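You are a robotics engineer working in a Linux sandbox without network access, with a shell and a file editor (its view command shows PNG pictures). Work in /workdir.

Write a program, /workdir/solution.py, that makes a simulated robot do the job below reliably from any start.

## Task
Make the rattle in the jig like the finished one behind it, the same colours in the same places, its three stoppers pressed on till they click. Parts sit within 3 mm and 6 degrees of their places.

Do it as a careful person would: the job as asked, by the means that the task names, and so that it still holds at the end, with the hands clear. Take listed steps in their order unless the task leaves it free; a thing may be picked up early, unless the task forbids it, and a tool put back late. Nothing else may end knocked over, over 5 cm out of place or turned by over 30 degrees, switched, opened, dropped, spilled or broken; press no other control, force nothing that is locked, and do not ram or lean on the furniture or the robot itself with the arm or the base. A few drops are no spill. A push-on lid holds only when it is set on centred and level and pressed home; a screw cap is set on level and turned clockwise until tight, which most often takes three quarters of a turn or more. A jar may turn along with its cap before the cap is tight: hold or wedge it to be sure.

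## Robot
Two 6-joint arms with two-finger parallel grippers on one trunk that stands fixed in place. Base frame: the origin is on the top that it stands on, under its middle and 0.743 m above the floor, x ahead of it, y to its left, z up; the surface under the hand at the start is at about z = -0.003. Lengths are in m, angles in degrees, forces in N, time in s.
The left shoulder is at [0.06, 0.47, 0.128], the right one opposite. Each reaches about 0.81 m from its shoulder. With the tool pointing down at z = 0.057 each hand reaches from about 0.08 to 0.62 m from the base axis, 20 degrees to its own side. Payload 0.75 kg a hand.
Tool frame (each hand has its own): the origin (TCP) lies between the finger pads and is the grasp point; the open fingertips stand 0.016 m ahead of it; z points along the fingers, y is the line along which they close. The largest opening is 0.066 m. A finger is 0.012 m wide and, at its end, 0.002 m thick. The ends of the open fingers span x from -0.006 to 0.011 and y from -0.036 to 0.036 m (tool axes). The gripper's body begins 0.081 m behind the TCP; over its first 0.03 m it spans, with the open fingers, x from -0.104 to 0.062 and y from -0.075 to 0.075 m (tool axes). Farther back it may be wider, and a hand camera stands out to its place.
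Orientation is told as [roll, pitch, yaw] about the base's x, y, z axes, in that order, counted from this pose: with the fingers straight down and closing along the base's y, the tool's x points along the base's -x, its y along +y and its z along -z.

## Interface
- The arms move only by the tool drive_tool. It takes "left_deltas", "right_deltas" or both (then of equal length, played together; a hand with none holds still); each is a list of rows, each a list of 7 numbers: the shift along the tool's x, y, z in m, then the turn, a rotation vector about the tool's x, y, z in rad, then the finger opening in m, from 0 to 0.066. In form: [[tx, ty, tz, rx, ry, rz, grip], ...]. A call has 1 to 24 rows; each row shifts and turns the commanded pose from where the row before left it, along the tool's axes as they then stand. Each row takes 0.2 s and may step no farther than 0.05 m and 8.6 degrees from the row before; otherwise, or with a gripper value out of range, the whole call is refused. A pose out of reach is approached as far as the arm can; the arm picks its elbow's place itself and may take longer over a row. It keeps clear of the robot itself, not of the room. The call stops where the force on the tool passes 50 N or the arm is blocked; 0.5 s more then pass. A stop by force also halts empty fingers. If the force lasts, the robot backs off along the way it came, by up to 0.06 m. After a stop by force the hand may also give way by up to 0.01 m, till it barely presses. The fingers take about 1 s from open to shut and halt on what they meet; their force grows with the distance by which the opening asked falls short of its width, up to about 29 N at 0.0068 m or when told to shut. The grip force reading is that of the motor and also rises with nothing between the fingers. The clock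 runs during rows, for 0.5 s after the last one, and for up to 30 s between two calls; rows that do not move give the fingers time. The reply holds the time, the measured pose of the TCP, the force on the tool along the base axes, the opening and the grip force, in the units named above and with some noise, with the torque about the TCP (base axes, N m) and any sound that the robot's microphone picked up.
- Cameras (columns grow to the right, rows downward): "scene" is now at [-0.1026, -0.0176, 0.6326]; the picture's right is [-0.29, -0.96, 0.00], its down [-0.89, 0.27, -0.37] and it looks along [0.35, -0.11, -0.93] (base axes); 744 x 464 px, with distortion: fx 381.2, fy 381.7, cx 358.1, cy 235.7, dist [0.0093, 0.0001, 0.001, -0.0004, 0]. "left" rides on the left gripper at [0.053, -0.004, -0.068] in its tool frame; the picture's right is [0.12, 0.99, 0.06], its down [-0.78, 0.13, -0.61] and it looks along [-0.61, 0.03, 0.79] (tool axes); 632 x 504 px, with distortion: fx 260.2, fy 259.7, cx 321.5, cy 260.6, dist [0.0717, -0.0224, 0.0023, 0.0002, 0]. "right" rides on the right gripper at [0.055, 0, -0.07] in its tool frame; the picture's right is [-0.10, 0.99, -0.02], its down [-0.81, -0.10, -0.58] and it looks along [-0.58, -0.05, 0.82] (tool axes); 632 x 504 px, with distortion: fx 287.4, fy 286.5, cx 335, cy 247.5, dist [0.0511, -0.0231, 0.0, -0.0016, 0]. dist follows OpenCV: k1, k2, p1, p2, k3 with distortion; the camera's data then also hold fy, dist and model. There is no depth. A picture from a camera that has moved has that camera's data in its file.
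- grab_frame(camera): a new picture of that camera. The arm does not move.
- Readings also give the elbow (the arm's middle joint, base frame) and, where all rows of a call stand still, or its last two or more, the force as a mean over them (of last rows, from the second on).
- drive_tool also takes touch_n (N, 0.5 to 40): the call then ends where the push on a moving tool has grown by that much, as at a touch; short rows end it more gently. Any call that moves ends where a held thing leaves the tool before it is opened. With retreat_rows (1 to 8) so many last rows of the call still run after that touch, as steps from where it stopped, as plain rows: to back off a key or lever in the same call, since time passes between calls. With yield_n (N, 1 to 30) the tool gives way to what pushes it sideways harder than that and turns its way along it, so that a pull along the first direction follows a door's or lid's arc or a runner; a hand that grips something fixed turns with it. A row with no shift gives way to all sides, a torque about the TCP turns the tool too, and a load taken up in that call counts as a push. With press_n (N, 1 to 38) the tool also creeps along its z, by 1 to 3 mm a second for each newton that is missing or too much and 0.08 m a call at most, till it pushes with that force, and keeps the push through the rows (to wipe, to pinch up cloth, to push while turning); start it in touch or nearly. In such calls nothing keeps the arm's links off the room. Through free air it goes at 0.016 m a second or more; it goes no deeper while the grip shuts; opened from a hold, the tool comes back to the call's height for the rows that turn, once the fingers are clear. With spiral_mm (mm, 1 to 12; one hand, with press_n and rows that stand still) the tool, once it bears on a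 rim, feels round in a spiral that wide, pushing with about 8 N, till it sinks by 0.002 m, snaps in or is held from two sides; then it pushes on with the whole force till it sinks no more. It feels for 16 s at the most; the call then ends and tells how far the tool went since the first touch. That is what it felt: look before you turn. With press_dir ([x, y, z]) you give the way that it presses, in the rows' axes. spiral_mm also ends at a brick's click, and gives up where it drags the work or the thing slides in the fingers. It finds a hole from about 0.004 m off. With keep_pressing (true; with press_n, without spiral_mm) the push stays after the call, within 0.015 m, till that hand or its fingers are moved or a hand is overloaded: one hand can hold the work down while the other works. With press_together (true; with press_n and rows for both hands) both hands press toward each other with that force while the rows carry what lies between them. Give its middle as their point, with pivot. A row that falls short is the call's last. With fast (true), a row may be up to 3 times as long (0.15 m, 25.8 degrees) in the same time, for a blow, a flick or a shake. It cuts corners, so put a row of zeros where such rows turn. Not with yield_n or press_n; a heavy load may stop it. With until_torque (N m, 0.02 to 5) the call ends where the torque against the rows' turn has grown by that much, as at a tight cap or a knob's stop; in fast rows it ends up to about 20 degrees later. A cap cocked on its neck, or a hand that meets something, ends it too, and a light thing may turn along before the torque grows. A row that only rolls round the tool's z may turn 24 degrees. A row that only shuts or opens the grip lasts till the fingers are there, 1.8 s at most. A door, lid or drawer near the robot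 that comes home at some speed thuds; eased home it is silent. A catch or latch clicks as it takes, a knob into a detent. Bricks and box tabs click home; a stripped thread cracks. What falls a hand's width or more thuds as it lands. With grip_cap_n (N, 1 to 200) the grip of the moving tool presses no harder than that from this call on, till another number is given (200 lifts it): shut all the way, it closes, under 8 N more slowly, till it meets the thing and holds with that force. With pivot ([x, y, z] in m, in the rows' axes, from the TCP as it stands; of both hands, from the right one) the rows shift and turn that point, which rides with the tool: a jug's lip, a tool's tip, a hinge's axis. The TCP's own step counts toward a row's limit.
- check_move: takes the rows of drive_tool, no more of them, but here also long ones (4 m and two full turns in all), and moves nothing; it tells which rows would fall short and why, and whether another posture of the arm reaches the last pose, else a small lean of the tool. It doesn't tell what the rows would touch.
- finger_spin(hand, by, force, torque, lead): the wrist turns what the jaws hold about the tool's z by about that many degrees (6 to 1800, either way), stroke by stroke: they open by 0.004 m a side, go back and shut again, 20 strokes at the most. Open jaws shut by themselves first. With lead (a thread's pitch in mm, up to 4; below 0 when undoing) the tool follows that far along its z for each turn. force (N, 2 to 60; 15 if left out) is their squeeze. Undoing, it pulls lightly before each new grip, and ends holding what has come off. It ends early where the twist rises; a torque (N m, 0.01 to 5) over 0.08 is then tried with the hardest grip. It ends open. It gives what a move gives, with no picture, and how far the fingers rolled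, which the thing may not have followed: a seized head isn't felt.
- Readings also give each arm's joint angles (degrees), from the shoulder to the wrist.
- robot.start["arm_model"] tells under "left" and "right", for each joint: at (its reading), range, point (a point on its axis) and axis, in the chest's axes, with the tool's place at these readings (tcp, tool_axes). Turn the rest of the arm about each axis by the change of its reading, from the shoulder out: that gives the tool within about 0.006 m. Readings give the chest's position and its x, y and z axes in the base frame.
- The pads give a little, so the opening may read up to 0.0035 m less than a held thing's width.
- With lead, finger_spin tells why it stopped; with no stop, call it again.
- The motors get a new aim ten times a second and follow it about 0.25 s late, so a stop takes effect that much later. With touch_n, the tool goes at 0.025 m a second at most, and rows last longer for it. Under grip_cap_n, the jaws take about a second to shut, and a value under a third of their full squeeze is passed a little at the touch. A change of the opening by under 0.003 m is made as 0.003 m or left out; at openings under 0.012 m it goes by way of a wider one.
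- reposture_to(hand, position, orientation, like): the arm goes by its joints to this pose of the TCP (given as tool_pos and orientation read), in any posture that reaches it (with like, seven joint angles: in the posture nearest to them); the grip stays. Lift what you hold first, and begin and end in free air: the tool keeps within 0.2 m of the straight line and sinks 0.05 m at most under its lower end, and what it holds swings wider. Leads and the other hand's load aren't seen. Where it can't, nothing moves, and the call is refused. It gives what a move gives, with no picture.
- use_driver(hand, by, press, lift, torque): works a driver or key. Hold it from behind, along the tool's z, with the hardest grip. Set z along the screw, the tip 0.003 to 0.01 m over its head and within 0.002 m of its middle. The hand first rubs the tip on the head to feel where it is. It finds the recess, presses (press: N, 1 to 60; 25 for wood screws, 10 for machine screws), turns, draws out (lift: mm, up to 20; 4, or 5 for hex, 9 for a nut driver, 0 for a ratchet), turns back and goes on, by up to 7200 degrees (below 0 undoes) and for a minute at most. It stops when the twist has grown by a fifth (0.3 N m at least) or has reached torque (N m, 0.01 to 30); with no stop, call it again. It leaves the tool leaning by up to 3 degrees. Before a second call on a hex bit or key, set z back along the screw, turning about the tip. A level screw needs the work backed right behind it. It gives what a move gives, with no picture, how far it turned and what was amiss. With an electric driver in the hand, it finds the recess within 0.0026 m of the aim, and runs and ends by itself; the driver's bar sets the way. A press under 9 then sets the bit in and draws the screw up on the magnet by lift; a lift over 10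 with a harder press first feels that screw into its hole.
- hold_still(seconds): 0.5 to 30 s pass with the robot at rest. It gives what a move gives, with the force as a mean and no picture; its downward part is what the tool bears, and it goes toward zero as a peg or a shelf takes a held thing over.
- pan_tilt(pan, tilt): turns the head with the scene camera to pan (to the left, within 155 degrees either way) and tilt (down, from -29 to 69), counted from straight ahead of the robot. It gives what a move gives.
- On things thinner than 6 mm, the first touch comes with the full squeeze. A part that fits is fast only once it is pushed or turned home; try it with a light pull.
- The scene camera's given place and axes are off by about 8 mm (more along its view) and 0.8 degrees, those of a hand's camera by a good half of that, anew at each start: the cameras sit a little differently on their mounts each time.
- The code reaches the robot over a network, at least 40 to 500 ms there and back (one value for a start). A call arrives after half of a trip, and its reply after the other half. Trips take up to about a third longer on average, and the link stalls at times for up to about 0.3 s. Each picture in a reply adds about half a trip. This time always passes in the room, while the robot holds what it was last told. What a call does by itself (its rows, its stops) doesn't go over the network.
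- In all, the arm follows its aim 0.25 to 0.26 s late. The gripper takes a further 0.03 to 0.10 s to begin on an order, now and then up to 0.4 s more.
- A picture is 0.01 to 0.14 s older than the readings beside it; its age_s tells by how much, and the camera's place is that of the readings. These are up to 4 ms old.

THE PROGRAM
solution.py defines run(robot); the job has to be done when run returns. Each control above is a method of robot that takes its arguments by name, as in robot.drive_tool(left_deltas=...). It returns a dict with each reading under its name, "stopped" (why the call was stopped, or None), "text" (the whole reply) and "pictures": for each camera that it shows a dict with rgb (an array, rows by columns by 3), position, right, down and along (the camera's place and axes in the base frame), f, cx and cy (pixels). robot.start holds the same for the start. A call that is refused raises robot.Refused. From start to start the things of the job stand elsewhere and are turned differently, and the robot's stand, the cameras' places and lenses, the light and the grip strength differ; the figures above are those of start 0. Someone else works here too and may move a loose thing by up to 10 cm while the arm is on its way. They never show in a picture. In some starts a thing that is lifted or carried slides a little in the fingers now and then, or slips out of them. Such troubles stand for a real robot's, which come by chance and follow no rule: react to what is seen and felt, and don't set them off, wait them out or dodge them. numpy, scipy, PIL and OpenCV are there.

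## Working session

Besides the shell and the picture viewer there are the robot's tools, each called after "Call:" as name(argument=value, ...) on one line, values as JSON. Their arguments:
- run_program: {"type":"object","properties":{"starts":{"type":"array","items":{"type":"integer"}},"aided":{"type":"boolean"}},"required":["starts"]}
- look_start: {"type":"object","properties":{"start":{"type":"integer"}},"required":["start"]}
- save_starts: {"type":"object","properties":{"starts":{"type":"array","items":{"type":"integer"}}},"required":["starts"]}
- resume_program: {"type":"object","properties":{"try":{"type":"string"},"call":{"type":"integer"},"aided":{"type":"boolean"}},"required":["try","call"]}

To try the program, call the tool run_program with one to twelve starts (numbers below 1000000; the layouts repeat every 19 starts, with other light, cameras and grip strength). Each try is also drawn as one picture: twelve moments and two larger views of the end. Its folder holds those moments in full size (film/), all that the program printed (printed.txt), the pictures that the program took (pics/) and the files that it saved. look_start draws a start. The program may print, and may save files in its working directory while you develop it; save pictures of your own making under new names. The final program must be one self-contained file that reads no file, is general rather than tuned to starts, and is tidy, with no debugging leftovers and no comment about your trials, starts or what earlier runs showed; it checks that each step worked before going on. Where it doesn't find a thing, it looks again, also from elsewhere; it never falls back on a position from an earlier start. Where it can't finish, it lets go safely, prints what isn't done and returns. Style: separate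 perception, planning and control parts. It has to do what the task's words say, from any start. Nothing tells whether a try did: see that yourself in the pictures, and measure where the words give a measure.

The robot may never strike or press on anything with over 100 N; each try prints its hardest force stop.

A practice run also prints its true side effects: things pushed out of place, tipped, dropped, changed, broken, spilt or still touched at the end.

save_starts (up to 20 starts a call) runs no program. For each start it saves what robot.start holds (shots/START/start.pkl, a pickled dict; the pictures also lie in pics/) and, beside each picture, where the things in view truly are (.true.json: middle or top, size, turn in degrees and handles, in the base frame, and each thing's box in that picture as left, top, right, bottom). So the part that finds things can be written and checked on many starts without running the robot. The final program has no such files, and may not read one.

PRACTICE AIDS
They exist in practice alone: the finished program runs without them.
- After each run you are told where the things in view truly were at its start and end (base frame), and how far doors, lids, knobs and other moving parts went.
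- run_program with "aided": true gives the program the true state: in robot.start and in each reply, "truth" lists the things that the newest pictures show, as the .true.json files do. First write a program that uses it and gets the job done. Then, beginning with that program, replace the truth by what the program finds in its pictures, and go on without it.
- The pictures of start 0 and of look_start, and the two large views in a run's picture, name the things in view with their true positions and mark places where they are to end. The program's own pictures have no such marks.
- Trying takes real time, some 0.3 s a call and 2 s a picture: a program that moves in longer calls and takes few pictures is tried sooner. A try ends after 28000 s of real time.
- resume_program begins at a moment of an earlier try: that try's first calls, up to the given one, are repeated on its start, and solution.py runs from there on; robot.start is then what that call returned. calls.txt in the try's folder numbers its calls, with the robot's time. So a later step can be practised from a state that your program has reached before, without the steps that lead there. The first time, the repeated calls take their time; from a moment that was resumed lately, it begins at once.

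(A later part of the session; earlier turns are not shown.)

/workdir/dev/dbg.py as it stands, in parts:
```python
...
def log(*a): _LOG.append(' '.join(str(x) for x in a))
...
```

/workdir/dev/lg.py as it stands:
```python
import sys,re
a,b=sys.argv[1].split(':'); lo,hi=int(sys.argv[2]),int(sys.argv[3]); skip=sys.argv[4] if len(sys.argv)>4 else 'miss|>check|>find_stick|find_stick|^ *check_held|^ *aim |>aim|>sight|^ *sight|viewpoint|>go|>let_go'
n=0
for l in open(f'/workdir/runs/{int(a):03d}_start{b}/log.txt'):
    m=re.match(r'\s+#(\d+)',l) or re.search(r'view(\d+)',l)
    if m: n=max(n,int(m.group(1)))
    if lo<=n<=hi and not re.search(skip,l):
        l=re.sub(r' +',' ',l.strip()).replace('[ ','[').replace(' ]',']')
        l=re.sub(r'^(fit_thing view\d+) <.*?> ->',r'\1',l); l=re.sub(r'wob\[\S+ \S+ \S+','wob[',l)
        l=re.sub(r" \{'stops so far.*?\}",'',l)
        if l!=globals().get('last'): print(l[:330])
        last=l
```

Call:
run_program(starts=[14,1,10,6])

```text
start 14: the program ran to its end; ended at 946 s after 616 calls; force stops 0; side effects: none; picture: runs/015_start14/film.png
truly, at the start (base frame, m): red bottle top middle [0.344, 0.183, 0.023], turned 79.0 degrees; white bead middle [0.297, -0.365, 0.018], turned -53.0 degrees; yellow bottle top middle [0.345, 0.31, 0.023], turned 98.0 degrees; green bottle top middle [0.276, 0.185, 0.023], turned 76.0 degrees; black bead middle [0.354, -0.471, 0.006], turned 63.0 degrees; red bottle top middle [0.278, 0.249, 0.023], turned -86.0 degrees; yellow bottle top middle [0.278, 0.313, 0.023], turned -101.0 degrees; blue bead middle [0.402, -0.347, 0.006], turned 8.0 degrees; green bottle top middle [0.342, 0.248, 0.023], turned -68.0 degrees; stopper middle [0.259, -0.255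, 0.006], turned -21.0 degrees; stopper middle [0.265, -0.336, 0.018], turned 34.0 degrees; stopper middle [0.293, -0.434, 0.018], turned -53.0 degrees; finished rattle middle [0.516, -0.059, 0.107], turned -86.0 degrees; bottle top board middle [0.31, 0.248, 0.011], turned -91.0 degrees; rattle stick middle [0.286, -0.074, 0.036], turned -86.0 degrees; bead board middle [0.247, -0.366, 0.007], turned -76.0 degrees
truly, at the end (base frame, m): red bottle top middle [0.288, -0.121, 0.042], turned 29.0 degrees; yellow bottle top middle [0.294, -0.187, 0.024], turned -53.0 degrees; green bottle top middle [0.293, -0.186, 0.042], turned -41.0 degrees; red bottle top middle [0.285, -0.053, 0.024], turned 147.0 degrees; yellow bottle top middle [0.284, -0.055, 0.042], turned 117.0 degrees; blue bead middle [0.294, -0.187, 0.035], turned 2.0 degrees; green bottle top middle [0.29, -0.12, 0.024], turned 152.0 degrees; stopper middle [0.259, -0.255, 0.006], turned -21.0 degrees; stopper middle [0.289, -0.121, 0.062], turned 0.0 degrees; stopper middle [0.285, -0.054, 0.062], turned -132.0 degrees; rattle stick middle [0.286, -0.075, 0.036], turned -86.0 degrees; finished rattle middle [0.516, -0.059, 0.107], turned -86.0 degrees; bead board middle [0.247, -0.366, 0.007], turned -76.0 degrees; bottle top board middle [0.309, 0.251, 0.011], turned -91.0 degrees
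er on pin {pin + 1} did not click")
<run_path>.GiveUp: the stopper on pin 2 did not click

calls 616 cpu 79 filled [4, 4, 3] 341pick 356pick 616press_home

start 1: the program ran to its end; ended at 901 s after 586 calls; force stops 0; side effects: the hand isn't clear of rattle stop1; picture: runs/015_start1/film.png
truly, at the start (base frame, m): red bottle top middle [0.156, 0.203, 0.019], turned 99.0 degrees; white bead middle [0.22, -0.282, 0.003], turned -26.0 degrees; yellow bottle top middle [0.224, 0.255, 0.019], turned -94.0 degrees; green bottle top middle [0.212, 0.134, 0.019], turned 96.0 degrees; black bead middle [0.286, -0.151, 0.003], turned -165.0 degrees; red bottle top middle [0.149, 0.141, 0.019], turned -99.0 degrees; yellow bottle top middle [0.16, 0.262, 0.019], turned 83.0 degrees; blue bead middle [0.385, -0.374, 0.003], turned 17.0 degrees; green bottle top middle [0.219, 0.197, 0.019], turned 89.0 degrees; stopper middle [0.328, -0.301, 0.014], turned 105.0 degrees; stopper middle [0.373, -0.452, 0.003], turned 50.0 degrees; stopper middle [0.214, -0.551, 0.003], turned -74.0 degrees; finished rattle middle [0.439, -0.118, 0.104], turned -94.0 degrees; rattle stick middle [0.209, -0.104, 0.031], turned -94.0 degrees; bottle top board middle [0.187, 0.199, 0.007], turned -96.0 degrees; bead board middle [0.311, -0.358, 0.004], turned -84.0 degrees
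truly, at the end (base frame, m): red bottle top middle [0.21, -0.085, 0.019], turned -12.0 degrees; yellow bottle top middle [0.203, -0.21, 0.019], turned 140.0 degrees; green bottle top middle [0.203, -0.211, 0.037], turned -37.0 degrees; black bead middle [0.206, -0.148, 0.03], turned 102.0 degrees; red bottle top middle [0.207, -0.147, 0.037], turned 142.0 degrees; yellow bottle top middle [0.211, -0.086, 0.037], turned -41.0 degrees; blue bead middle [0.202, -0.211, 0.03], turned 6.0 degrees; green bottle top middle [0.206, -0.148, 0.019], turned -38.0 degrees; stopper middle [0.328, -0.301, 0.014], turned 105.0 degrees; stopper middle [0.21, -0.085, 0.056], turned 124.0 degrees; stopper middle [0.214, -0.551, 0.003], turned -74.0 degrees; rattle stick middle [0.209, -0.105, 0.031], turned -94.0 degrees; finished rattle middle [0.439, -0.118, 0.104], turned -94.0 degrees; bottle top board middle [0.188, 0.2, 0.008], turned -96.0 degrees; bead board middle [0.311, -0.358, 0.004], turned -84.0 degrees
er on pin {pin + 1} did not click")
<run_path>.GiveUp: the stopper on pin 1 did not click

calls 586 cpu 91 filled [4, 3, 3] 456sight 467sight 478sight 489sight 500sight 511sight 586press_home

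start 10: the program ran to its end; ended at 1091 s after 667 calls; force stops 0; side effects: none; picture: runs/015_start10/film.png
truly, at the start (base frame, m): red bottle top middle [0.212, -0.282, 0.023], turned 112.0 degrees; white bead middle [0.318, 0.336, 0.018], turned -141.0 degrees; yellow bottle top middle [0.187, -0.227, 0.023], turned -75.0 degrees; green bottle top middle [0.292, -0.311, 0.023], turned -52.0 degrees; black bead middle [0.241, 0.243, 0.007], turned -146.0 degrees; red bottle top middle [0.269, -0.256, 0.023], turned 108.0 degrees; yellow bottle top middle [0.246, -0.201, 0.023], turned 122.0 degrees; blue bead middle [0.285, 0.159, 0.007], turned -105.0 degrees; green bottle top middle [0.235, -0.336, 0.023], turned 104.0 degrees; stopper middle [0.315, 0.298, 0.018], turned -57.0 degrees; stopper middle [0.345, 0.316, 0.018], turned 77.0 degrees; stopper middle [0.359, 0.449, 0.007], turned -51.0 degrees; finished rattle middle [0.112, 0.024, 0.108], turned 91.0 degrees; rattle stick middle [0.342, 0.027, 0.034], turned 91.0 degrees; bottle top board middle [0.241, -0.269, 0.011], turned 114.0 degrees; bead board middle [0.366, 0.345, 0.008], turned 82.0 degrees
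truly, at the end (base frame, m): red bottle top middle [0.342, 0.008, 0.023], turned 77.0 degrees; yellow bottle top middle [0.343, 0.008, 0.04], turned -129.0 degrees; green bottle top middle [0.343, 0.07, 0.023], turned 81.0 degrees; red bottle top middle [0.343, 0.07, 0.04], turned -116.0 degrees; yellow bottle top middle [0.341, 0.132, 0.023], turned -107.0 degrees; green bottle top middle [0.342, 0.132, 0.04], turned -110.0 degrees; stopper middle [0.47, 0.183, 0.007], turned -69.0 degrees; stopper middle [0.345, 0.316, 0.018], turned 77.0 degrees; stopper middle [0.359, 0.449, 0.007], turned -51.0 degrees; bead board middle [0.366, 0.345, 0.008], turned 82.0 degrees; bottle top board middle [0.24, -0.27, 0.011], turned 114.0 degrees
be put on pin {pin + 1}")
<run_path>.GiveUp: the orange stopper could not be put on pin 1

calls 667 cpu 103 filled [3, 3, 3] 260check_held 279check_held 298check_held 318check_held 525check_held 540sight 554sight 568sight 582sight 596sight 611sight 625sight

start 6: the program ran to its end; ended at 1008 s after 682 calls; force stops 0; side effects: none; picture: runs/015_start6/film.png
truly, at the start (base frame, m): red bottle top middle [0.372, 0.114, 0.022], turned -145.0 degrees; white bead middle [0.131, -0.196, 0.006], turned 153.0 degrees; yellow bottle top middle [0.423, 0.076, 0.022], turned 45.0 degrees; green bottle top middle [0.499, 0.172, 0.022], turned -141.0 degrees; black bead middle [-0.061, -0.111, 0.006], turned 134.0 degrees; red bottle top middle [0.448, 0.21, 0.022], turned 68.0 degrees; yellow bottle top middle [0.463, 0.124, 0.022], turned -115.0 degrees; blue bead middle [0.16, -0.115, 0.006], turned -174.0 degrees; green bottle top middle [0.411, 0.163, 0.022], turned 49.0 degrees; stopper middle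 [0.028, -0.206, 0.017], turned 61.0 degrees; stopper middle [-0.004, -0.25, 0.017], turned -67.0 degrees; stopper middle [-0.043, -0.315, 0.017], turned -123.0 degrees; finished rattle middle [0.354, -0.146, 0.106], turned -131.0 degrees; bottle top board middle [0.437, 0.143, 0.011], turned -128.0 degrees; rattle stick middle [0.18, 0.005, 0.034], turned -131.0 degrees; bead board middle [-0.018, -0.264, 0.007], turned -109.0 degrees
truly, at the end (base frame, m): red bottle top middle [0.193, 0.021, 0.023], turned 33.0 degrees; white bead middle [0.193, 0.02, 0.034], turned 35.0 degrees; yellow bottle top middle [0.193, 0.021, 0.04], turned 177.0 degrees; green bottle top middle [0.108, -0.075, 0.04], turned 31.0 degrees; black bead middle [0.15, -0.028, 0.034], turned 178.0 degrees; red bottle top middle [0.151, -0.027, 0.04], turned -116.0 degrees; yellow bottle top middle [0.108, -0.075, 0.023], turned 68.0 degrees; blue bead middle [0.108, -0.076, 0.034], turned 6.0 degrees; green bottle top middle [0.151, -0.028, 0.023], turned -127.0 degrees; stopper middle [0.193, 0.02, 0.06], turned -79.0 degrees; stopper middle [0.151, -0.028, 0.06], turned 148.0 degrees; stopper middle [0.109, -0.076, 0.06], turned 61.0 degrees; finished rattle middle [0.354, -0.146, 0.106], turned -131.0 degrees; bead board middle [-0.018, -0.264, 0.007], turned -109.0 degrees; rattle stick middle [0.18, 0.005, 0.034], turned -131.0 degrees; bottle top board middle [0.433, 0.142, 0.011], turned -128.0 degrees
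calls 682 cpu 89 filled [4, 4, 4] 50pick
```

View /workdir/runs/015_start6/film.png

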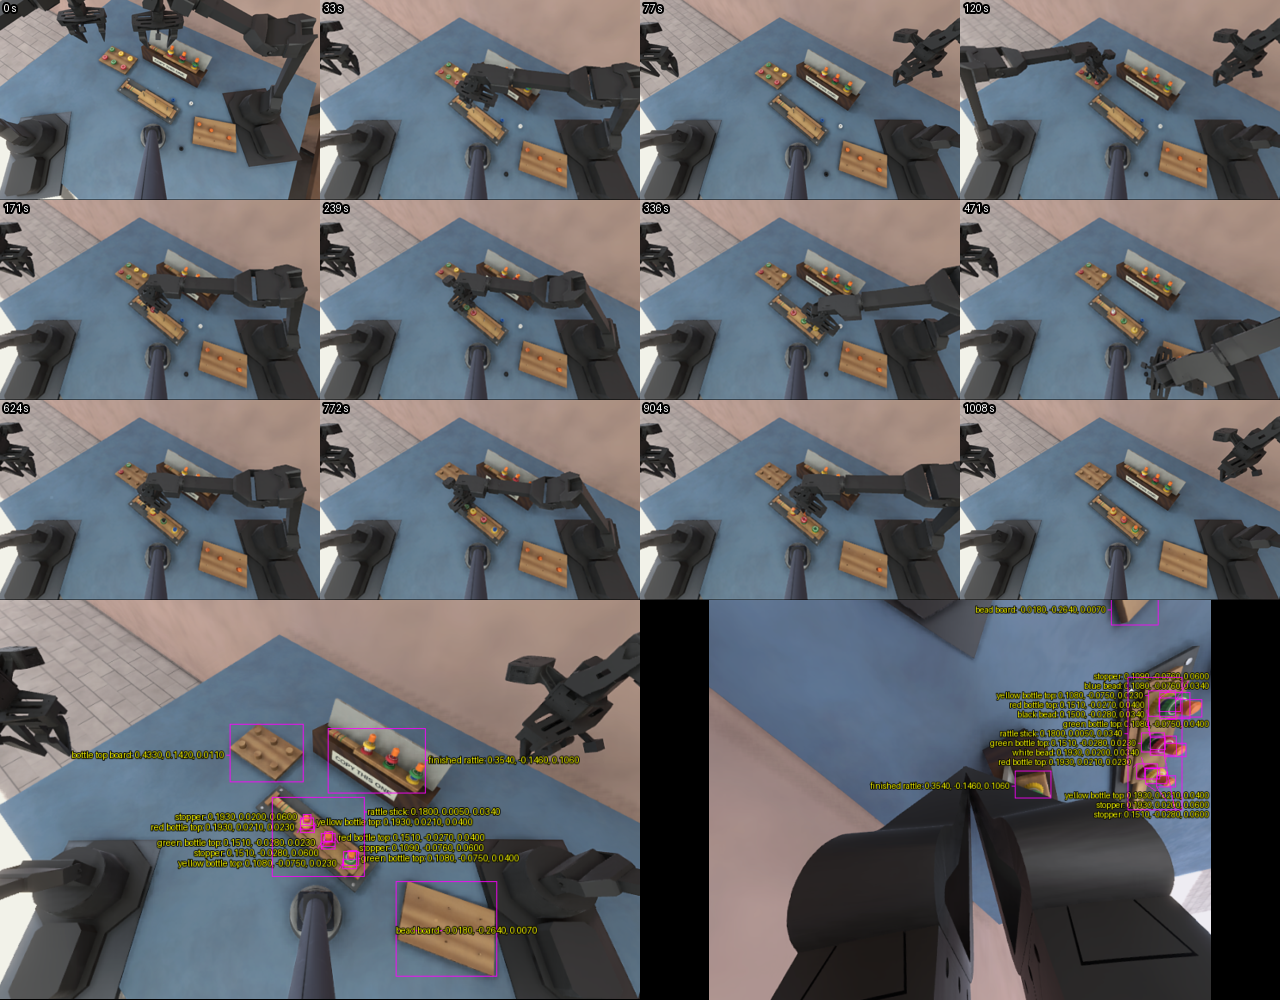

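```bash
cd /workdir; python3 dev/lg.py 15:14 525 616 'miss|>check|find_stick|check_held|^ *aim |>aim|sight|viewpoint|>go|>let_go|locate_part|learn_from|fit_thing' | cut -c1-150
```

```text
#525 t839 r n1 [290. -54.1 87.3] [2.3, 0.8, 5.7] F [-3.0, -0.4, 41.2] w0.0>0.0/6.3
#526 t840 r n1 [290. -53.9 87.3] [2.4, 0.8, 5.8] F [-4.4, -4.1, 42.7] w0.0>0.0/7.2
#527 t841 r n1 [289.9 -53.7 87.4] [2.4, 0.7, 5.8] F [-3.5, -3.8, 45.3] w0.0>0.0/7.7
#528 t843 r n4 [289.3 -58. 87.8] [0.6, 1.7, 5.8] F [-7.1, -10.6, 2.4] w0.0>0.0/1.9
#529 t844 r n3 [289.3 -58.7 105.1] [0.1, 2.3, 5.8] F [0.1, -0.6, -7.2] w0.0>0.0/2.0
#531 t846 r n1 [288.5 -55.5 96.5] [0.1, 1.6, 5.9] F [1.4, 1.3, 5.3] w0.0>0.0/2.1
#532 t846 r n1 [288.7 -58.2 90.4] [0.0, 1.9, 5.5] F [0.6, 4.2, 4.0] w0.0>0.0/1.0
#533 t848 r n1 [290.3 -58. 94.2] [0.1, 1.9, 5.5] F [-7.2, -12.0, -2.7] w0.0>0.0/1.4
#534 t848 r n1 [290.3 -57.8 94.6] [0.4, 2.4, 6.0] F [-4.9, -5.4, 0.0] w0.0>0.0/1.7
#535 t850 r n1 [290.3 -57.8 94.6] [0.4, 2.4, 6.0] F [-3.0, -4.7, -1.6] w0.0>0.0/2.3
#536 t850 r n1 [290.3 -57.8 94.6] [0.4, 2.4, 6.0] F [-3.4, -5.6, 1.0] w0.0>0.0/1.8
#537 t851 r n1 [289. -57. 94.7] [0.7, 2.7, 5.9] F [-5.4, -8.9, -2.1] w0.0>0.0/1.7
#538 t852 r n1 [289. -57.5 94.7] [0.5, 2.8, 5.9] F [-6.1, -8.6, -2.1] w0.0>0.0/1.8
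#539 t854 r n5 [289.2 -58.2 87.7] [0.0, 2.0, 5.7] F [-2.9, -4.3, 10.6] w0.0>0.0/2.0 {'heard': 'snap'}
#540 t856 r n4 [289.2 -58.2 87.7] [0.0, 2.0, 5.7] F [-1.9, -3.3, 9.7] w0.0>0.0/1.6
#541 t857 r n3 [289.9 -57.1 104.7] [0.0, 1.9, 5.7] F [1.1, -0.3, -7.4] w0.0>0.0/1.1
>mount orange 1
>find orange
>inspect [270. -336. 18.5] orange
#542 t860 r n9 [269.8 -287.4 90.2] [1.9, 0.5, 33.9] F [-0.2, 0.3, 5.2] w66.0>65.5/0.2
go -> [275.1 -285.4 86.9]y33t[0. 0.] 0.1s
#544 t862 r n8 [312.5 -355.1 86.2] [2.1, 1.1, 33.8] F [-9.0, -3.6, -3.2] w66.0>65.5/0.0
go -> [318.2 -352.8 86.9]y33t[0. 0.] 0.0s
inspect -> <orange [270.3 -335.8 18.3] ax[0.4 0.4 57.3] q2.97> 2.1s
find -> <orange [270.3 -335.8 18.3] ax[0.4 0.4 57.3] q2.97> 2.1s
>pick <orange [270.3 -335.8 18.3] ax[0.4 0.4 57.3] q2.97>
>approach <orange [270.3 -335.8 18.3] ax[0.4 0.4 57.3] q2.97>
#546 t869 r n6 [268.3 -335.2 54.] [1.1, 0.7, 36.1] F [1.6, 1.1, 6.1] w30.5>29.9/0.0
go -> [272.5 -334.2 51.8]y34t[0. 0.] 0.0s
approach -> <grasp [272.5 -334.2 29.8]y34t[0. 0.] w30 c-0.1> 0.4s
#548 t871 r n1 [267.2 -336.1 45.1] [1.6, 1.0, 35.2] F [0.5, 1.1, 6.2] w30.5>29.9/0.1
#549 t872 r n4 [266.1 -336.6 30.6] [1.4, 0.7, 35.4] F [0.5, 0.9, 6.6] w30.5>29.9/0.0
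#550 t873 r n1 [267.1 -336.9 30.1] [1.2, 0.4, 35.6] F [1.2, 1.2, 6.0] w30.5>29.9/0.0
#552 t876 r n3 [266.8 -336.5 30.1] [1.2, 0.4, 35.7] F [0.0, -0.8, 3.7] w9.5>15.1/18.2 {'grip_cap_n': 20}
#553 t877 r n3 [266.8 -336.5 30.1] [1.2, 0.4, 35.7] F [0.9, 0.8, 4.4] w9.5>15.1/18.2 {'grip_cap_n': 20}
#554 t879 r n4 [266.9 -336.9 60.1] [1.2, 0.4, 35.7] F [0.9, -1.5, -9.0] w9.5>15.1/18.4
held <orange [2.1 -0.2 11.6] ax[-0.7 -0.4 -57.3] q0.90>
>thread 1
#556 t883 r n16 [298.2 -122.9 96.6] [-1.0, 0.6, 6.1] F [-7.5, -10.9, -2.4] w9.5>15.1/18.2
go -> [303.3 -118.3 100.7]y4t[0.7 -0.3] 0.1s
held <orange [2.2 -0.2 11.4] ax[-0.5 -0.7 -57.3] q0.87>
aim-pose [-5.6 -0.9 -13.1]
#558 t885 r n1 [292.2 -123.8 94.8] [-1.4, 1.0, 6.1] F [9.8, 12.4, 0.2] w9.5>15.1/19.2
#559 t886 r n1 [292. -123.4 88.9] [-0.8, 0.6, 5.9] F [0.7, 1.5, 4.2] w9.5>15.1/18.0
#560 t886 r n1 [292.9 -124.1 85.9] [-1.1, 0.4, 6.0] F [0.6, 0.4, 5.1] w9.5>15.1/18.2
held <orange [2.3 -0.2 11.3] ax[-0.4 -1. -57.3] q0.87>
aim-pose [-0.3 0.4 -2.9]
#562 t889 r n7 [293.7 -122.8 75.6] [-1.0, 0.3, 5.9] F [2.1, 3.6, 15.7] w9.5>15.1/18.3
held <orange [2.3 -0.3 11.2] ax[-0.2 -1.4 -57.3] q0.87>
aim-pose [-0.6 -0.7 7.5]
#564 t891 r n3 [292.9 -122.6 72.] [-1.0, 0.5, 5.8] F [1.3, 2.0, 4.3] w28.5>28.1/0.1 {'grip_cap_n': 200}
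#565 t893 r n4 [292.5 -122.7 96.] [-1.0, 0.7, 6.2] F [-0.4, -0.3, -7.9] w28.5>28.1/0.1
>seated orange 1
seated -> True 0.2s
>press_home 1
#567 t896 r n3 [292.9 -122.7 98.] [-0.9, 0.5, 6.2] F [-0.3, -1.2, -6.6] w0.0>0.0/5.2 {'grip_cap_n': 10}
#569 t898 r n1 [294.1 -124.6 94.1] [0.1, 1.8, 5.7] F [0.4, 2.9, 4.6] w0.0>0.0/5.0
#570 t898 r n1 [294. -125. 91.7] [0.0, 2.1, 5.7] F [-2.8, -2.8, 2.8] w0.0>0.0/5.2
#571 t900 r n1 [293.7 -123.2 91.7] [0.4, 2.1, 5.7] F [-2.2, -3.0, 3.5] w0.0>0.0/4.6
#572 t901 r n3 [294.7 -121.5 88.5] [0.8, 1.5, 6.3] F [2.3, 3.4, 8.6] w0.0>0.0/5.0
#573 t902 r n1 [295. -120.8 88.3] [1.0, 1.4, 6.3] F [2.7, 3.3, 13.0] w0.0>0.0/4.7
#574 t903 r n1 [294.8 -119.6 87.8] [1.2, 1.2, 6.4] F [2.8, 5.1, 16.0] w0.0>0.0/5.3
#575 t904 r n1 [294.8 -119.7 87.8] [1.5, 1.0, 6.3] F [2.6, 3.7, 21.0] w0.0>0.0/5.3
#576 t905 r n1 [294.8 -119.6 87.8] [1.6, 0.9, 6.3] F [0.7, 2.1, 22.2] w0.0>0.0/4.9
#577 t906 r n1 [294.8 -119.5 87.8] [1.7, 0.9, 6.5] F [-0.3, 0.2, 27.3] w0.0>0.0/5.4
#578 t907 r n1 [294.8 -119.5 87.8] [1.9, 0.7, 6.5] F [-0.1, -0.1, 31.3] w0.0>0.0/5.3
#579 t908 r n1 [294.8 -119.4 87.7] [2.0, 0.6, 6.5] F [-1.1, -1.0, 34.2] w0.0>0.0/5.1
#580 t908 r n1 [294.8 -119.4 87.7] [2.2, 0.4, 6.6] F [-2.1, -1.8, 38.5] w0.0>0.0/5.4
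#581 t909 r n1 [294.8 -119.4 87.7] [2.3, 0.4, 6.6] F [-2.3, -3.9, 40.7] w0.0>0.0/5.5
#582 t910 r n1 [294.9 -119.1 87.6] [2.4, 0.3, 6.6] F [-4.7, -5.4, 44.2] w0.0>0.0/6.9
#583 t912 r n4 [294.9 -121.7 88.6] [1.4, 1.1, 6.5] F [-6.6, -9.5, 5.8] w0.0>0.0/5.0
#584 t913 r n3 [294.8 -121.8 105.1] [0.7, 1.7, 6.6] F [-0.7, 0.2, -7.7] w0.0>0.0/5.1
#586 t915 r n1 [294.4 -123.9 94.5] [0.4, 1.6, 6.7] F [2.1, 0.9, 5.1] w0.0>0.0/5.7
#587 t916 r n5 [293.9 -122.5 88.7] [0.3, 1.8, 6.2] F [1.4, 1.9, 10.4] w0.0>0.0/4.7
#588 t917 r n1 [293.8 -122.1 88.5] [0.4, 1.8, 6.2] F [2.0, 2.4, 13.7] w0.0>0.0/5.1
#589 t918 r n1 [294. -121.4 88.3] [0.6, 1.8, 6.2] F [1.9, 4.8, 16.9] w0.0>0.0/5.4
#590 t919 r n1 [293.9 -120.9 88.] [0.9, 1.6, 6.2] F [1.9, 3.9, 21.6] w0.0>0.0/5.2
#591 t920 r n1 [293.9 -120.9 87.9] [1.0, 1.5, 6.2] F [2.0, 1.8, 23.7] w0.0>0.0/4.9
#592 t921 r n1 [293.9 -120.9 87.9] [1.0, 1.5, 6.2] F [-0.4, -1.0, 26.1] w0.0>0.0/5.0
#593 t922 r n1 [293.9 -120.9 87.9] [1.1, 1.4, 6.2] F [-0.6, -1.8, 29.5] w0.0>0.0/4.8
#594 t923 r n1 [293.9 -120.9 87.8] [1.3, 1.2, 6.2] F [-1.9, -2.1, 35.0] w0.0>0.0/5.0
#595 t924 r n1 [293.9 -120.9 87.8] [1.5, 1.1, 6.2] F [-1.7, -2.3, 37.6] w0.0>0.0/5.3
#596 t925 r n1 [294. -121. 87.7] [1.6, 1.0, 6.2] F [-1.8, -4.2, 40.6] w0.0>0.0/6.4
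#597 t926 r n1 [294. -120.8 87.7] [1.8, 0.9, 6.1] F [-3.5, -4.6, 45.5] w0.0>0.0/7.3
#598 t927 r n4 [293.2 -122.3 87.2] [0.7, 1.7, 6.2] F [-4.4, -7.9, 2.7] w0.0>0.0/5.1
#599 t929 r n3 [292.6 -123.2 104.] [0.1, 2.2, 6.3] F [0.1, -0.3, -7.4] w0.0>0.0/5.3
#601 t930 r n1 [294. -124.3 95.2] [0.4, 1.7, 6.2] F [0.4, 2.4, 4.8] w0.0>0.0/5.2
#602 t931 r n1 [293.4 -124.9 91.7] [0.2, 1.9, 6.0] F [-0.1, -0.5, 2.9] w0.0>0.0/5.1
#603 t932 r n3 [292.3 -124.7 87.3] [0.3, 2.0, 6.4] F [3.8, 2.0, 8.1] w0.0>0.0/5.0
#604 t933 r n1 [292.4 -124.2 87.3] [0.4, 2.0, 6.4] F [-0.4, -1.3, 10.5] w0.0>0.0/5.2
#605 t934 r n1 [292.7 -123.1 87.3] [0.7, 1.8, 6.4] F [2.7, 3.9, 16.4] w0.0>0.0/5.2
#606 t935 r n1 [292.9 -122.8 87.3] [0.8, 1.7, 6.4] F [3.9, 4.8, 19.2] w0.0>0.0/5.4
#607 t936 r n1 [293. -122.6 87.2] [1.1, 1.5, 6.4] F [2.2, 3.6, 22.0] w0.0>0.0/5.1
#608 t937 r n1 [293.2 -122.1 87.3] [1.3, 1.3, 6.4] F [1.3, 2.4, 25.1] w0.0>0.0/4.9
#609 t938 r n1 [293.2 -122. 87.3] [1.5, 1.2, 6.4] F [2.6, 1.1, 27.1] w0.0>0.0/5.4
#610 t939 r n1 [293.2 -122. 87.2] [1.7, 1.0, 6.4] F [1.6, 1.8, 32.0] w0.0>0.0/4.9
#611 t940 r n1 [293.2 -121.8 87.2] [1.8, 0.9, 6.5] F [0.1, 0.5, 34.4] w0.0>0.0/4.9
#612 t941 r n1 [293.2 -121.7 87.2] [1.8, 0.9, 6.6] F [-1.3, -3.4, 38.8] w0.0>0.0/5.0
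#613 t942 r n1 [293.2 -121.7 87.2] [2.0, 0.8, 6.6] F [0.1, -3.2, 42.4] w0.0>0.0/6.1
#614 t943 r n1 [293.3 -121.7 87.2] [2.1, 0.7, 6.6] F [-2.4, -4.0, 45.1] w0.0>0.0/5.5
#615 t944 r n4 [292. -125.6 87.3] [0.6, 1.4, 6.6] F [-5.2, -8.0, 0.1] w0.0>0.0/5.3
#616 t946 r n3 [291.7 -125.2 106.8] [0.1, 1.8, 6.6] F [1.0, -0.4, -7.9] w0.0>0.0/4.7
!! press_home GiveUp('the stopper on pin 2 did not click')
Traceback (most recent call last):
File "solution.py", line 1714, in run
try: _run(_Spy(robot))
~~~~^^^^^^^^^^^^^
File "solution.py", line 1615, in run
Assembler(robot).assemble()
~~~~~~~~~~~~~~~~~~~~~~~~~^^
File "solution.py", line 1610, in assemble
self.press_home(pin)
~~~~~~~~~~~~~~~^^^^^
File "solution.py", line 1684, in g
try: r = f(*a, **k)
~^^^^^^^^^
File "solution.py", line 1595, in press_home
raise GiveUp(f"the stopper on pin {pin + 1} did not click")
<run_path>.GiveUp: the stopper on pin 2 did not click
```

```bash
cd /workdir && cat > dev/pr.py <<'E'
import sys,re
a,b=sys.argv[1].split(':')
on=False; out=[]
for l in open(f'/workdir/runs/{int(a):03d}_start{b}/log.txt'):
    if '>mount' in l: orange='orange' in l; on=False
    if '>thread' in l and orange: on=True; out.append('\nTHREAD')
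    if not on: continue
    if '>press_home' in l: out.append('\nPRESS')
    if 'aim-pose' in l: out.append('aim'+re.sub(r' +',' ',l.split('aim-pose')[1].strip()))
    if 'fit_thing' in l and 'seated' in last+last2: out.append('SEAT'+re.sub(r' +',' ',l.strip()[17:]))
    if 'extra' in l: out.append(l.strip())
    m=re.match(r'\s+#(\d+) t\d+ . n(\d+) \[(.*?)\] \[(.*?)\] F \[(.*?)\](.*)',l)
    if m:
        p=m.group(3).split(); o=m.group(4).split(', '); f=[round(float(x)) for x in m.group(5).split(', ')]
        out.append(f"{m.group(1)}:{p[0]},{p[1]},{p[2]} r{o[0]},{o[1]} F{f[0]},{f[1]},{f[2]}"+(' SNAP' if 'heard' in m.group(6) else '')+' |')
    last2=globals().get('last',''); last=l
print(' '.join(out))
E
python3 dev/pr.py 15:6; python3 dev/pr.py 15:1;  python3 dev/pr.py 15:14 | head -3; grep -h -c heard runs/015*/log.txt; grep heard runs/015_start10/log.txt | cut -c1-200
```

```text
THREAD 530:184.7,-16.5,102.8 r-0.8,3.1 F-5,-17,-4 | 531:200.4,8.,101.5 r-1.1,3.0 F-8,-20,-4 | aim[ -1.4 5.3 -18.4] 533:199.5,12.8,94.3 r-0.9,3.0 F-6,-20,-2 | 534:199.8,14.8,88.4 r-0.7,3.1 F1,4,7 | 535:198.3,12.8,83.8 r-1.7,3.0 F0,-3,3 | 536:200.2,12.7,84.8 r-1.1,2.8 F7,20,0 | aim[-1.6 0.6 -1.5] 538:197.4,14.4,85.1 r-1.1,3.5 F6,22,-1 | 539:198.,13.8,84.8 r-1.1,3.2 F7,21,0 | 540:199.,12.1,84.4 r-1.3,2.7 F4,12,-3 | 541:198.5,12.6,84.8 r-1.3,3.0 F3,8,-2 | 542:198.8,14.1,84.4 r-0.9,3.2 F6,16,1 | 543:199.4,13.,82.9 r-1.0,2.8 F4,13,-3 | 544:197.4,12.,84.2 r-1.5,2.9 F-1,-2,-8 | 545:199.1,12.4,86.6 r-1.2,2.7 F0,0,-8 | 546:197.9,15.,80.9 r-1.0,2.9 F3,4,12 | aim[ 0.5 -1.5 2.8] 548:198.,14.1,87. r-1.2,2.9 F0,-2,-9 | aim[ 0.1 -0.3 -3.4] 550:198.7,14.7,80.9 r-0.6,3.1 F0,3,10 | aim[-0.8 -1.1 2.8] 552:199.2,13.7,86.1 r-0.9,2.9 F0,-2,-9 | aim[-1.4 0.3 -1.8] 554:197.8,14.1,89.4 r-0.8,3.3 F2,6,-6 | 555:197.8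,13.9,89.4 r-0.7,3.0 F-2,-8,1 | 556:198.,13.8,86.9 r-0.8,2.7 F-3,-12,0 | 557:197.9,14.2,75.7 r-1.0,3.1 F1,6,7 | aim[-0.1 -0.2 8.3] 559:198.,14.5,75.7 r-0.9,3.2 F1,2,2 | 560:198.3,12.2,96.9 r-1.5,2.8 F-1,-2,-8 | 
PRESS 562:198.6,12.9,99.7 r-1.4,2.9 F1,4,-5 | 564:198.8,12.9,93.3 r-1.6,0.7 F-2,-12,0 | 565:198.8,14.3,87.1 r-1.4,0.5 F2,4,8 | 566:198.9,14.7,86.9 r-1.3,0.5 F2,5,10 | 567:199.2,15.6,86.3 r-1.0,0.6 F2,3,13 | 568:199.4,15.5,85.5 r-0.9,0.6 F4,11,20 | 569:199.4,15.5,85.5 r-0.8,0.6 F4,8,22 | 570:199.4,15.5,85.5 r-0.8,0.6 F2,3,22 | 571:199.4,15.5,85.5 r-0.5,0.8 F3,6,26 | 572:199.4,15.5,85.4 r-0.4,0.8 F1,4,28 | 573:199.3,15.5,85.4 r-0.2,0.9 F2,3,32 | 574:199.3,15.5,85.4 r-0.1,0.9 F2,2,33 | 575:199.3,15.5,85.3 r0.0,1.0 F2,1,35 | 576:199.3,15.5,85.3 r0.2,1.0 F1,0,38 | 577:199.3,15.5,85.3 r0.3,1.1 F0,-2,41 | 578:199.3,15.6,85.3 r0.5,1.1 F0,-2,44 | 579:198.2,13.,86.2 r-1.2,0.5 F-5,-18,1 SNAP | 580:197.4,13.3,101.1 r-2.1,0.2 F0,-2,-8 | 
THREAD 599:166.,-41.3,100.5 r-3.3,0.1 F-5,-17,-3 | 600:166.4,-41.4,100.5 r-3.3,-0.1 F-4,-16,-4 | aim[ -9.1 4.2 -16.7] 602:158.1,-35.9,97.1 r-2.8,0.3 F1,3,7 | 603:156.7,-37.4,86. r-3.3,-0.5 F1,1,5 | aim[ 0.5 0.8 -1.7] 605:156.7,-36.8,84.9 r-3.3,-0.4 F1,4,6 | 606:157.2,-37.3,86.5 r-3.4,-0.7 F-4,-14,-5 | 607:156.8,-35.6,88.2 r-3.3,-0.4 F-4,-14,-3 | 608:157.2,-35.5,88.1 r-3.2,-0.4 F-1,-1,0 | 609:157.4,-37.9,88.4 r-3.6,-0.9 F-2,-10,-3 | 610:157.,-35.9,88.3 r-3.3,-0.4 F-1,-4,1 | 611:157.5,-35.9,88.2 r-3.2,-0.5 F-2,-4,-1 | 612:157.6,-35.8,88.4 r-3.2,-0.5 F2,7,2 | 613:157.,-37.4,77.3 r-3.1,-0.5 F2,6,9 | aim[0.4 0.8 7.2] 615:156.7,-39.4,72.8 r-3.7,-0.8 F2,5,4 | 616:155.9,-40.7,97. r-4.2,-1.0 F1,-2,-8 | 
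PRESS 618:155.2,-40.6,97.9 r-4.2,-1.0 F-1,-1,-8 | 620:156.4,-34.5,92.7 r-1.6,0.3 F3,19,-1 | 621:156.7,-36.6,92. r-1.7,0.3 F3,19,-2 | 622:157.2,-37.3,87.2 r-1.7,0.3 F0,-1,5 | 623:157.3,-36.8,87.2 r-1.6,0.3 F0,3,10 | 624:157.5,-36.6,86.9 r-1.4,0.4 F2,7,12 | 625:158.,-35.9,86.3 r-1.1,0.5 F2,5,14 | 626:158.1,-36.1,85.5 r-1.2,0.6 F2,8,20 | 627:158.2,-35.8,85.4 r-1.0,0.7 F1,8,23 | 628:158.3,-34.9,85.6 r-0.8,0.8 F1,6,24 | 629:158.4,-34.7,85.5 r-0.7,0.9 F2,4,28 | 630:158.3,-34.3,85.5 r-0.5,1.0 F2,3,31 | 631:158.3,-34.3,85.4 r-0.2,1.1 F0,2,36 | 632:158.3,-34.4,85.4 r-0.1,1.2 F2,2,37 | 633:158.3,-34.3,85.4 r0.0,1.2 F1,2,40 | 634:158.3,-34.3,85.3 r0.2,1.3 F0,-1,44 | 635:156.6,-39.4,86. r-2.1,0.5 F-3,-13,0 | 636:156.9,-38.,103.4 r-2.7,0.2 F-1,-1,-8 | 638:155.9,-36.,93.6 r-1.3,0.4 F2,7,4 | 639:156.,-37.6,93.2 r-1.4,0.0 F1,2,2 | 640:156.,-37.7,93.2 r-1.4,0.0 F-1,-2,2 | 641:156.6,-36.3,93. r-1.0,0.0 F2,7,4 | 642:157.9,-36.4,88. r-1.5,0.6 F-1,0,4 | 643:157.9,-37.1,86.3 r-1.5,0.6 F0,5,6 | 644:158.6,-36.2,85.9 r-1.2,0.7 F1,3,9 SNAP | 645:158.6,-36.3,85.9 r-1.2,0.7 F-1,0,3 | 646:157.8,-39.8,104.4 r-2.1,0.3 F-1,-2,-8 | 
THREAD 661:98.9,-103.5,107.5 r-1.1,8.1 F-4,-13,-2 | 662:123.4,-89.2,103.7 r-1.1,8.0 F-1,-2,4 | aim[ -7.9 3. -21.9] 664:116.5,-85.5,93.9 r-1.1,7.9 F2,2,7 | 665:116.,-86.2,84.8 r-1.1,7.9 F2,4,6 | aim[-0.6 0.3 -2.1] 667:115.6,-85.9,83.3 r-1.1,7.9 F1,0,4 | 668:115.1,-86.,85. r-1.5,8.0 F-1,-1,-7 | 669:115.7,-84.3,74.1 r-0.7,8.2 F1,4,6 | aim[-0.6 -1.7 8.9] 671:115.4,-84.2,74.1 r-0.7,8.3 F-1,-4,-1 | 672:115.1,-86.6,95.7 r-1.4,7.9 F-1,-1,-9 | 
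PRESS 674:115.9,-86.4,97.1 r-1.1,7.8 F0,0,-6 | 676:115.3,-85.7,93. r-1.6,0.6 F-2,-15,-2 | 677:114.9,-83.9,86.9 r-1.5,0.1 F0,-3,7 | 678:115.,-83.6,86.8 r-1.4,0.1 F1,-1,12 | 679:115.3,-83.2,85.8 r-1.2,0.1 F2,4,18 SNAP | 680:115.,-83.7,85.8 r-1.3,0.0 F2,-5,11 | 681:112.5,-86.6,100.3 r-2.2,-0.3 F0,-1,-9 | 682:228.5,-372.5,241.7 r2.5,0.9 F-1,1,-10 |

THREAD 530:225.5,-91.3,98.3 r2.3,0.6 F-5,-13,-3 | aim[-14.7 6.8 -22.2] 532:209.3,-83.1,88.4 r2.3,0.4 F1,2,5 | 533:211.,-84.2,80.1 r2.0,0.4 F1,2,5 | aim[ 0.2 -0.2 -4.4] 535:211.7,-84.,68.9 r2.1,0.6 F0,0,13 | aim[-0.1 -0. 7.5] 537:211.7,-84.,69. r2.1,0.6 F-2,-4,-2 | 538:211.4,-85.6,89.3 r2.0,0.7 F0,0,-8 | 
PRESS 540:211.5,-85.2,92. r2.0,0.6 F0,-2,-8 | 542:213.8,-83.9,83.6 r0.8,0.5 F-4,-12,-2 | 543:214.2,-82.8,81.2 r1.0,0.2 F-1,0,8 | 544:214.2,-82.6,81.2 r1.1,0.2 F0,1,10 | 545:214.4,-82.3,81. r1.2,0.2 F-2,-4,15 | 546:214.7,-81.4,80.7 r1.5,0.1 F0,1,17 | 547:214.7,-80.9,80.4 r1.6,0.1 F2,2,24 | 548:214.7,-81.,80.4 r1.9,0.0 F1,2,26 | 549:214.7,-81.1,80.3 r2.1,-0.1 F0,0,32 | 550:214.8,-81.1,80.3 r2.2,-0.1 F-1,-1,36 | 551:214.9,-81.1,80.2 r2.4,-0.1 F0,-3,39 | 552:214.9,-81.1,80.2 r2.7,-0.2 F-2,-3,42 | 553:214.9,-81.2,80.2 r2.9,-0.2 F-2,-4,46 | 554:214.2,-83.4,80.9 r1.4,0.1 F-3,-11,8 | 555:214.,-83.6,97.3 r0.4,0.3 F1,0,-8 | 557:213.,-83.6,88.1 r1.0,0.4 F1,2,4 | 558:212.1,-85.2,85.6 r0.7,0.5 F0,2,5 | 559:212.4,-84.5,85.4 r0.9,0.2 F1,1,6 | 560:213.1,-83.7,81.1 r0.7,0.3 F-1,1,8 | 561:213.1,-83.4,81. r0.8,0.3 F0,3,15 | 562:213.2,-83.,80.6 r1.3,0.2 F0,5,20 | 563:213.1,-82.3,80.1 r1.6,0.2 F0,5,22 | 564:213.1,-82.3,80. r1.7,0.2 F-1,-1,24 | 565:213.1,-82.3,79.9 r1.8,0.1 F-1,0,29 | 566:213.1,-82.3,79.9 r1.9,0.1 F-2,-1,31 | 567:213.2,-82.3,79.8 r2.1,0.1 F-3,-3,36 | 568:213.1,-82.3,79.7 r2.4,0.0 F-4,-4,41 | 569:213.1,-82.4,79.7 r2.6,0.0 F-3,-3,44 | 570:213.,-84.5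,79.7 r1.4,0.3 F-4,-8,4 | 571:214.1,-85.2,96.1 r0.3,0.5 F1,-2,-8 | 573:213.7,-82.1,90.2 r1.0,0.3 F1,2,5 | 574:213.2,-84.3,85.2 r0.5,0.5 F1,2,5 | 575:213.3,-83.9,79.5 r0.8,0.3 F4,7,15 | 576:213.3,-83.7,79.5 r0.9,0.2 F3,6,16 | 577:213.3,-83.7,79.5 r1.3,0.1 F2,6,18 | 578:213.3,-83.6,79.5 r1.5,0.0 F2,3,22 | 579:213.3,-82.6,79.5 r1.9,-0.1 F0,3,23 | 580:213.3,-82.6,79.4 r2.0,-0.1 F1,2,28 | 581:213.3,-82.5,79.4 r2.1,-0.2 F0,0,31 | 582:213.2,-82.5,79.4 r2.3,-0.2 F-2,-2,35 | 583:213.2,-82.6,79.3 r2.6,-0.3 F-2,-2,40 | 584:213.2,-82.6,79.3 r2.8,-0.4 F-2,-4,45 | 585:212.4,-85.3,79.9 r1.5,0.0 F-4,-8,4 | 586:212.,-86.2,95.7 r0.5,0.3 F2,0,-7 |

THREAD 476:295.4,-58.3,103.9 r1.6,0.1 F-7,-15,-4 | aim[ -6. 1. -20.2] 478:289.1,-57.8,93.9 r1.6,0.1 F3,4,4 | 479:288.8,-57.7,87.5 r1.7,-0.1 F2,2,6 | aim[ 0.5 0.4 -4. ] 481:288.8,-57.9,85.1 r1.5,0.1 F-2,-5,2 | 482:288.7,-58.1,83.1 r1.3,0.2 F-5,-11,-1 | 483:291.3,-56.6,88.6 r1.9,-0.6 F1,0,-6 | 484:289.4,-56.7,88.5 r2.0,-0.2 F4,8,1 | 485:289.,-57.5,86.2 r1.6,0.0 F1,2,5 | 486:289.2,-57.,76.2 r1.7,-0.3 F2,3,12 | aim[ 0.5 -0.3 7.2] 488:289.3,-57.,76.2 r1.7,-0.3 F-2,-3,-2 | 489:289.7,-56.7,97.1 r1.6,-0.2 F0,-2,-8 | 
PRESS 491:289.8,-56.5,97.6 r1.6,-0.2 F0,0,-7 | 493:289.7,-57.8,93.6 r0.5,1.7 F-8,-15,-2 | 494:290.4,-56.9,89.1 r0.0,2.0 F-4,-7,4 | 495:290.5,-56.6,89. r0.1,1.9 F-5,-7,8 | 496:290.6,-56.4,89. r0.2,1.9 F-3,-5,11 | 497:291.2,-55.1,88.8 r0.6,1.6 F-3,-4,13 | 498:291.1,-53.8,88.2 r0.9,1.5 F1,4,17 | 499:291.1,-53.4,88.1 r1.2,1.4 F0,2,20 | 500:291.1,-53.4,88.1 r1.2,1.4 F-2,-2,19 | 501:291.2,-53.2,88. r1.3,1.3 F-1,2,24 | 502:291.3,-53.,88. r1.4,1.2 F0,1,27 | 503:291.3,-52.9,88. r1.6,1.1 F0,1,31 | 504:291.3,-52.7,88. r1.8,0.9 F0,-1,34 | 505:291.3,-52.4,88. r1.9,0.9 F0,-1,36 | 506:291.4,-52.4,88. r2.1,0.7 F-1,-2,40 | 507:291.4,-52.3,87.9 r2.2,0.7 F-4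,-6,40 | 508:291.5,-52.1,87.9 r2.2,0.6 F-3,-5,43 | 509:290.8,-55.8,89.1 r0.5,1.6 F-7,-12,0 | 510:290.2,-57.4,106.5 r-0.3,2.2 F-1,0,-8 | 512:289.4,-57.4,95.4 r0.3,1.9 F4,5,5 | 513:289.5,-57.7,92.8 r0.0,1.8 F1,1,5 | 514:289.6,-57.2,88.9 r0.3,1.8 F3,7,12 | 515:289.8,-56.8,88.8 r0.4,1.8 F4,8,17 | 516:290.,-56.1,88.6 r0.7,1.7 F2,7,19 | 517:289.8,-55.6,88.4 r1.0,1.6 F2,5,18 | 518:290.,-55.,87.3 r1.2,1.5 F3,6,21 | 519:290.,-55.,87.3 r1.4,1.3 F3,6,23 | 520:290.,-54.9,87.3 r1.5,1.3 F1,5,26 | 521:289.9,-54.8,87.3 r1.7,1.1 F0,4,29 | 522:289.9,-54.5,87.3 r1.9,1.1 F0,4,32 | 523:290.,-54.4,87.3 r2.0,1.0 F0,2,34 | 524:290.,-54.2,87.3 r2.2,0.9 F-1,1,38 | 525:290.,-54.1,87.3 r2.3,0.8 F-3,0,41 | 526:290.,-53.9,87.3 r2.4,0.8 F-4,-4,43 | 527:289.9,-53.7,87.4 r2.4,0.7 F-4,-4,45 | 528:289.3,-58.,87.8 r0.6,1.7 F-7,-11,2 | 529:289.3,-58.7,105.1 r0.1,2.3 F0,-1,-7 | 531:288.5,-55.5,96.5 r0.1,1.6 F1,1,5 | 532:288.7,-58.2,90.4 r0.0,1.9 F1,4,4 | 533:290.3,-58.,94.2 r0.1,1.9 F-7,-12,-3 | 534:290.3,-57.8,94.6 r0.4,2.4 F-5,-5,0 | 535:290.3,-57.8,94.6 r0.4,2.4 F-3,-5,-2 | 536:290.3,-57.8,94.6 r0.4,2.4 F-3,-6,1 | 537:289.,-57.,94.7 r0.7,2.7 F-5,-9,-2 | 538:289.,-57.5,94.7 r0.5,2.8 F-6,-9,-2 | 539:289.2,-58.2,87.7 r0.0,2.0 F-3,-4,11 SNAP | 540:289.2,-58.2,87.7 r0.0,2.0 F-2,-3,10 | 541:289.9,-57.1,104.7 r0.0,1.9 F1,0,-7 | 
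0
0
1
3
```

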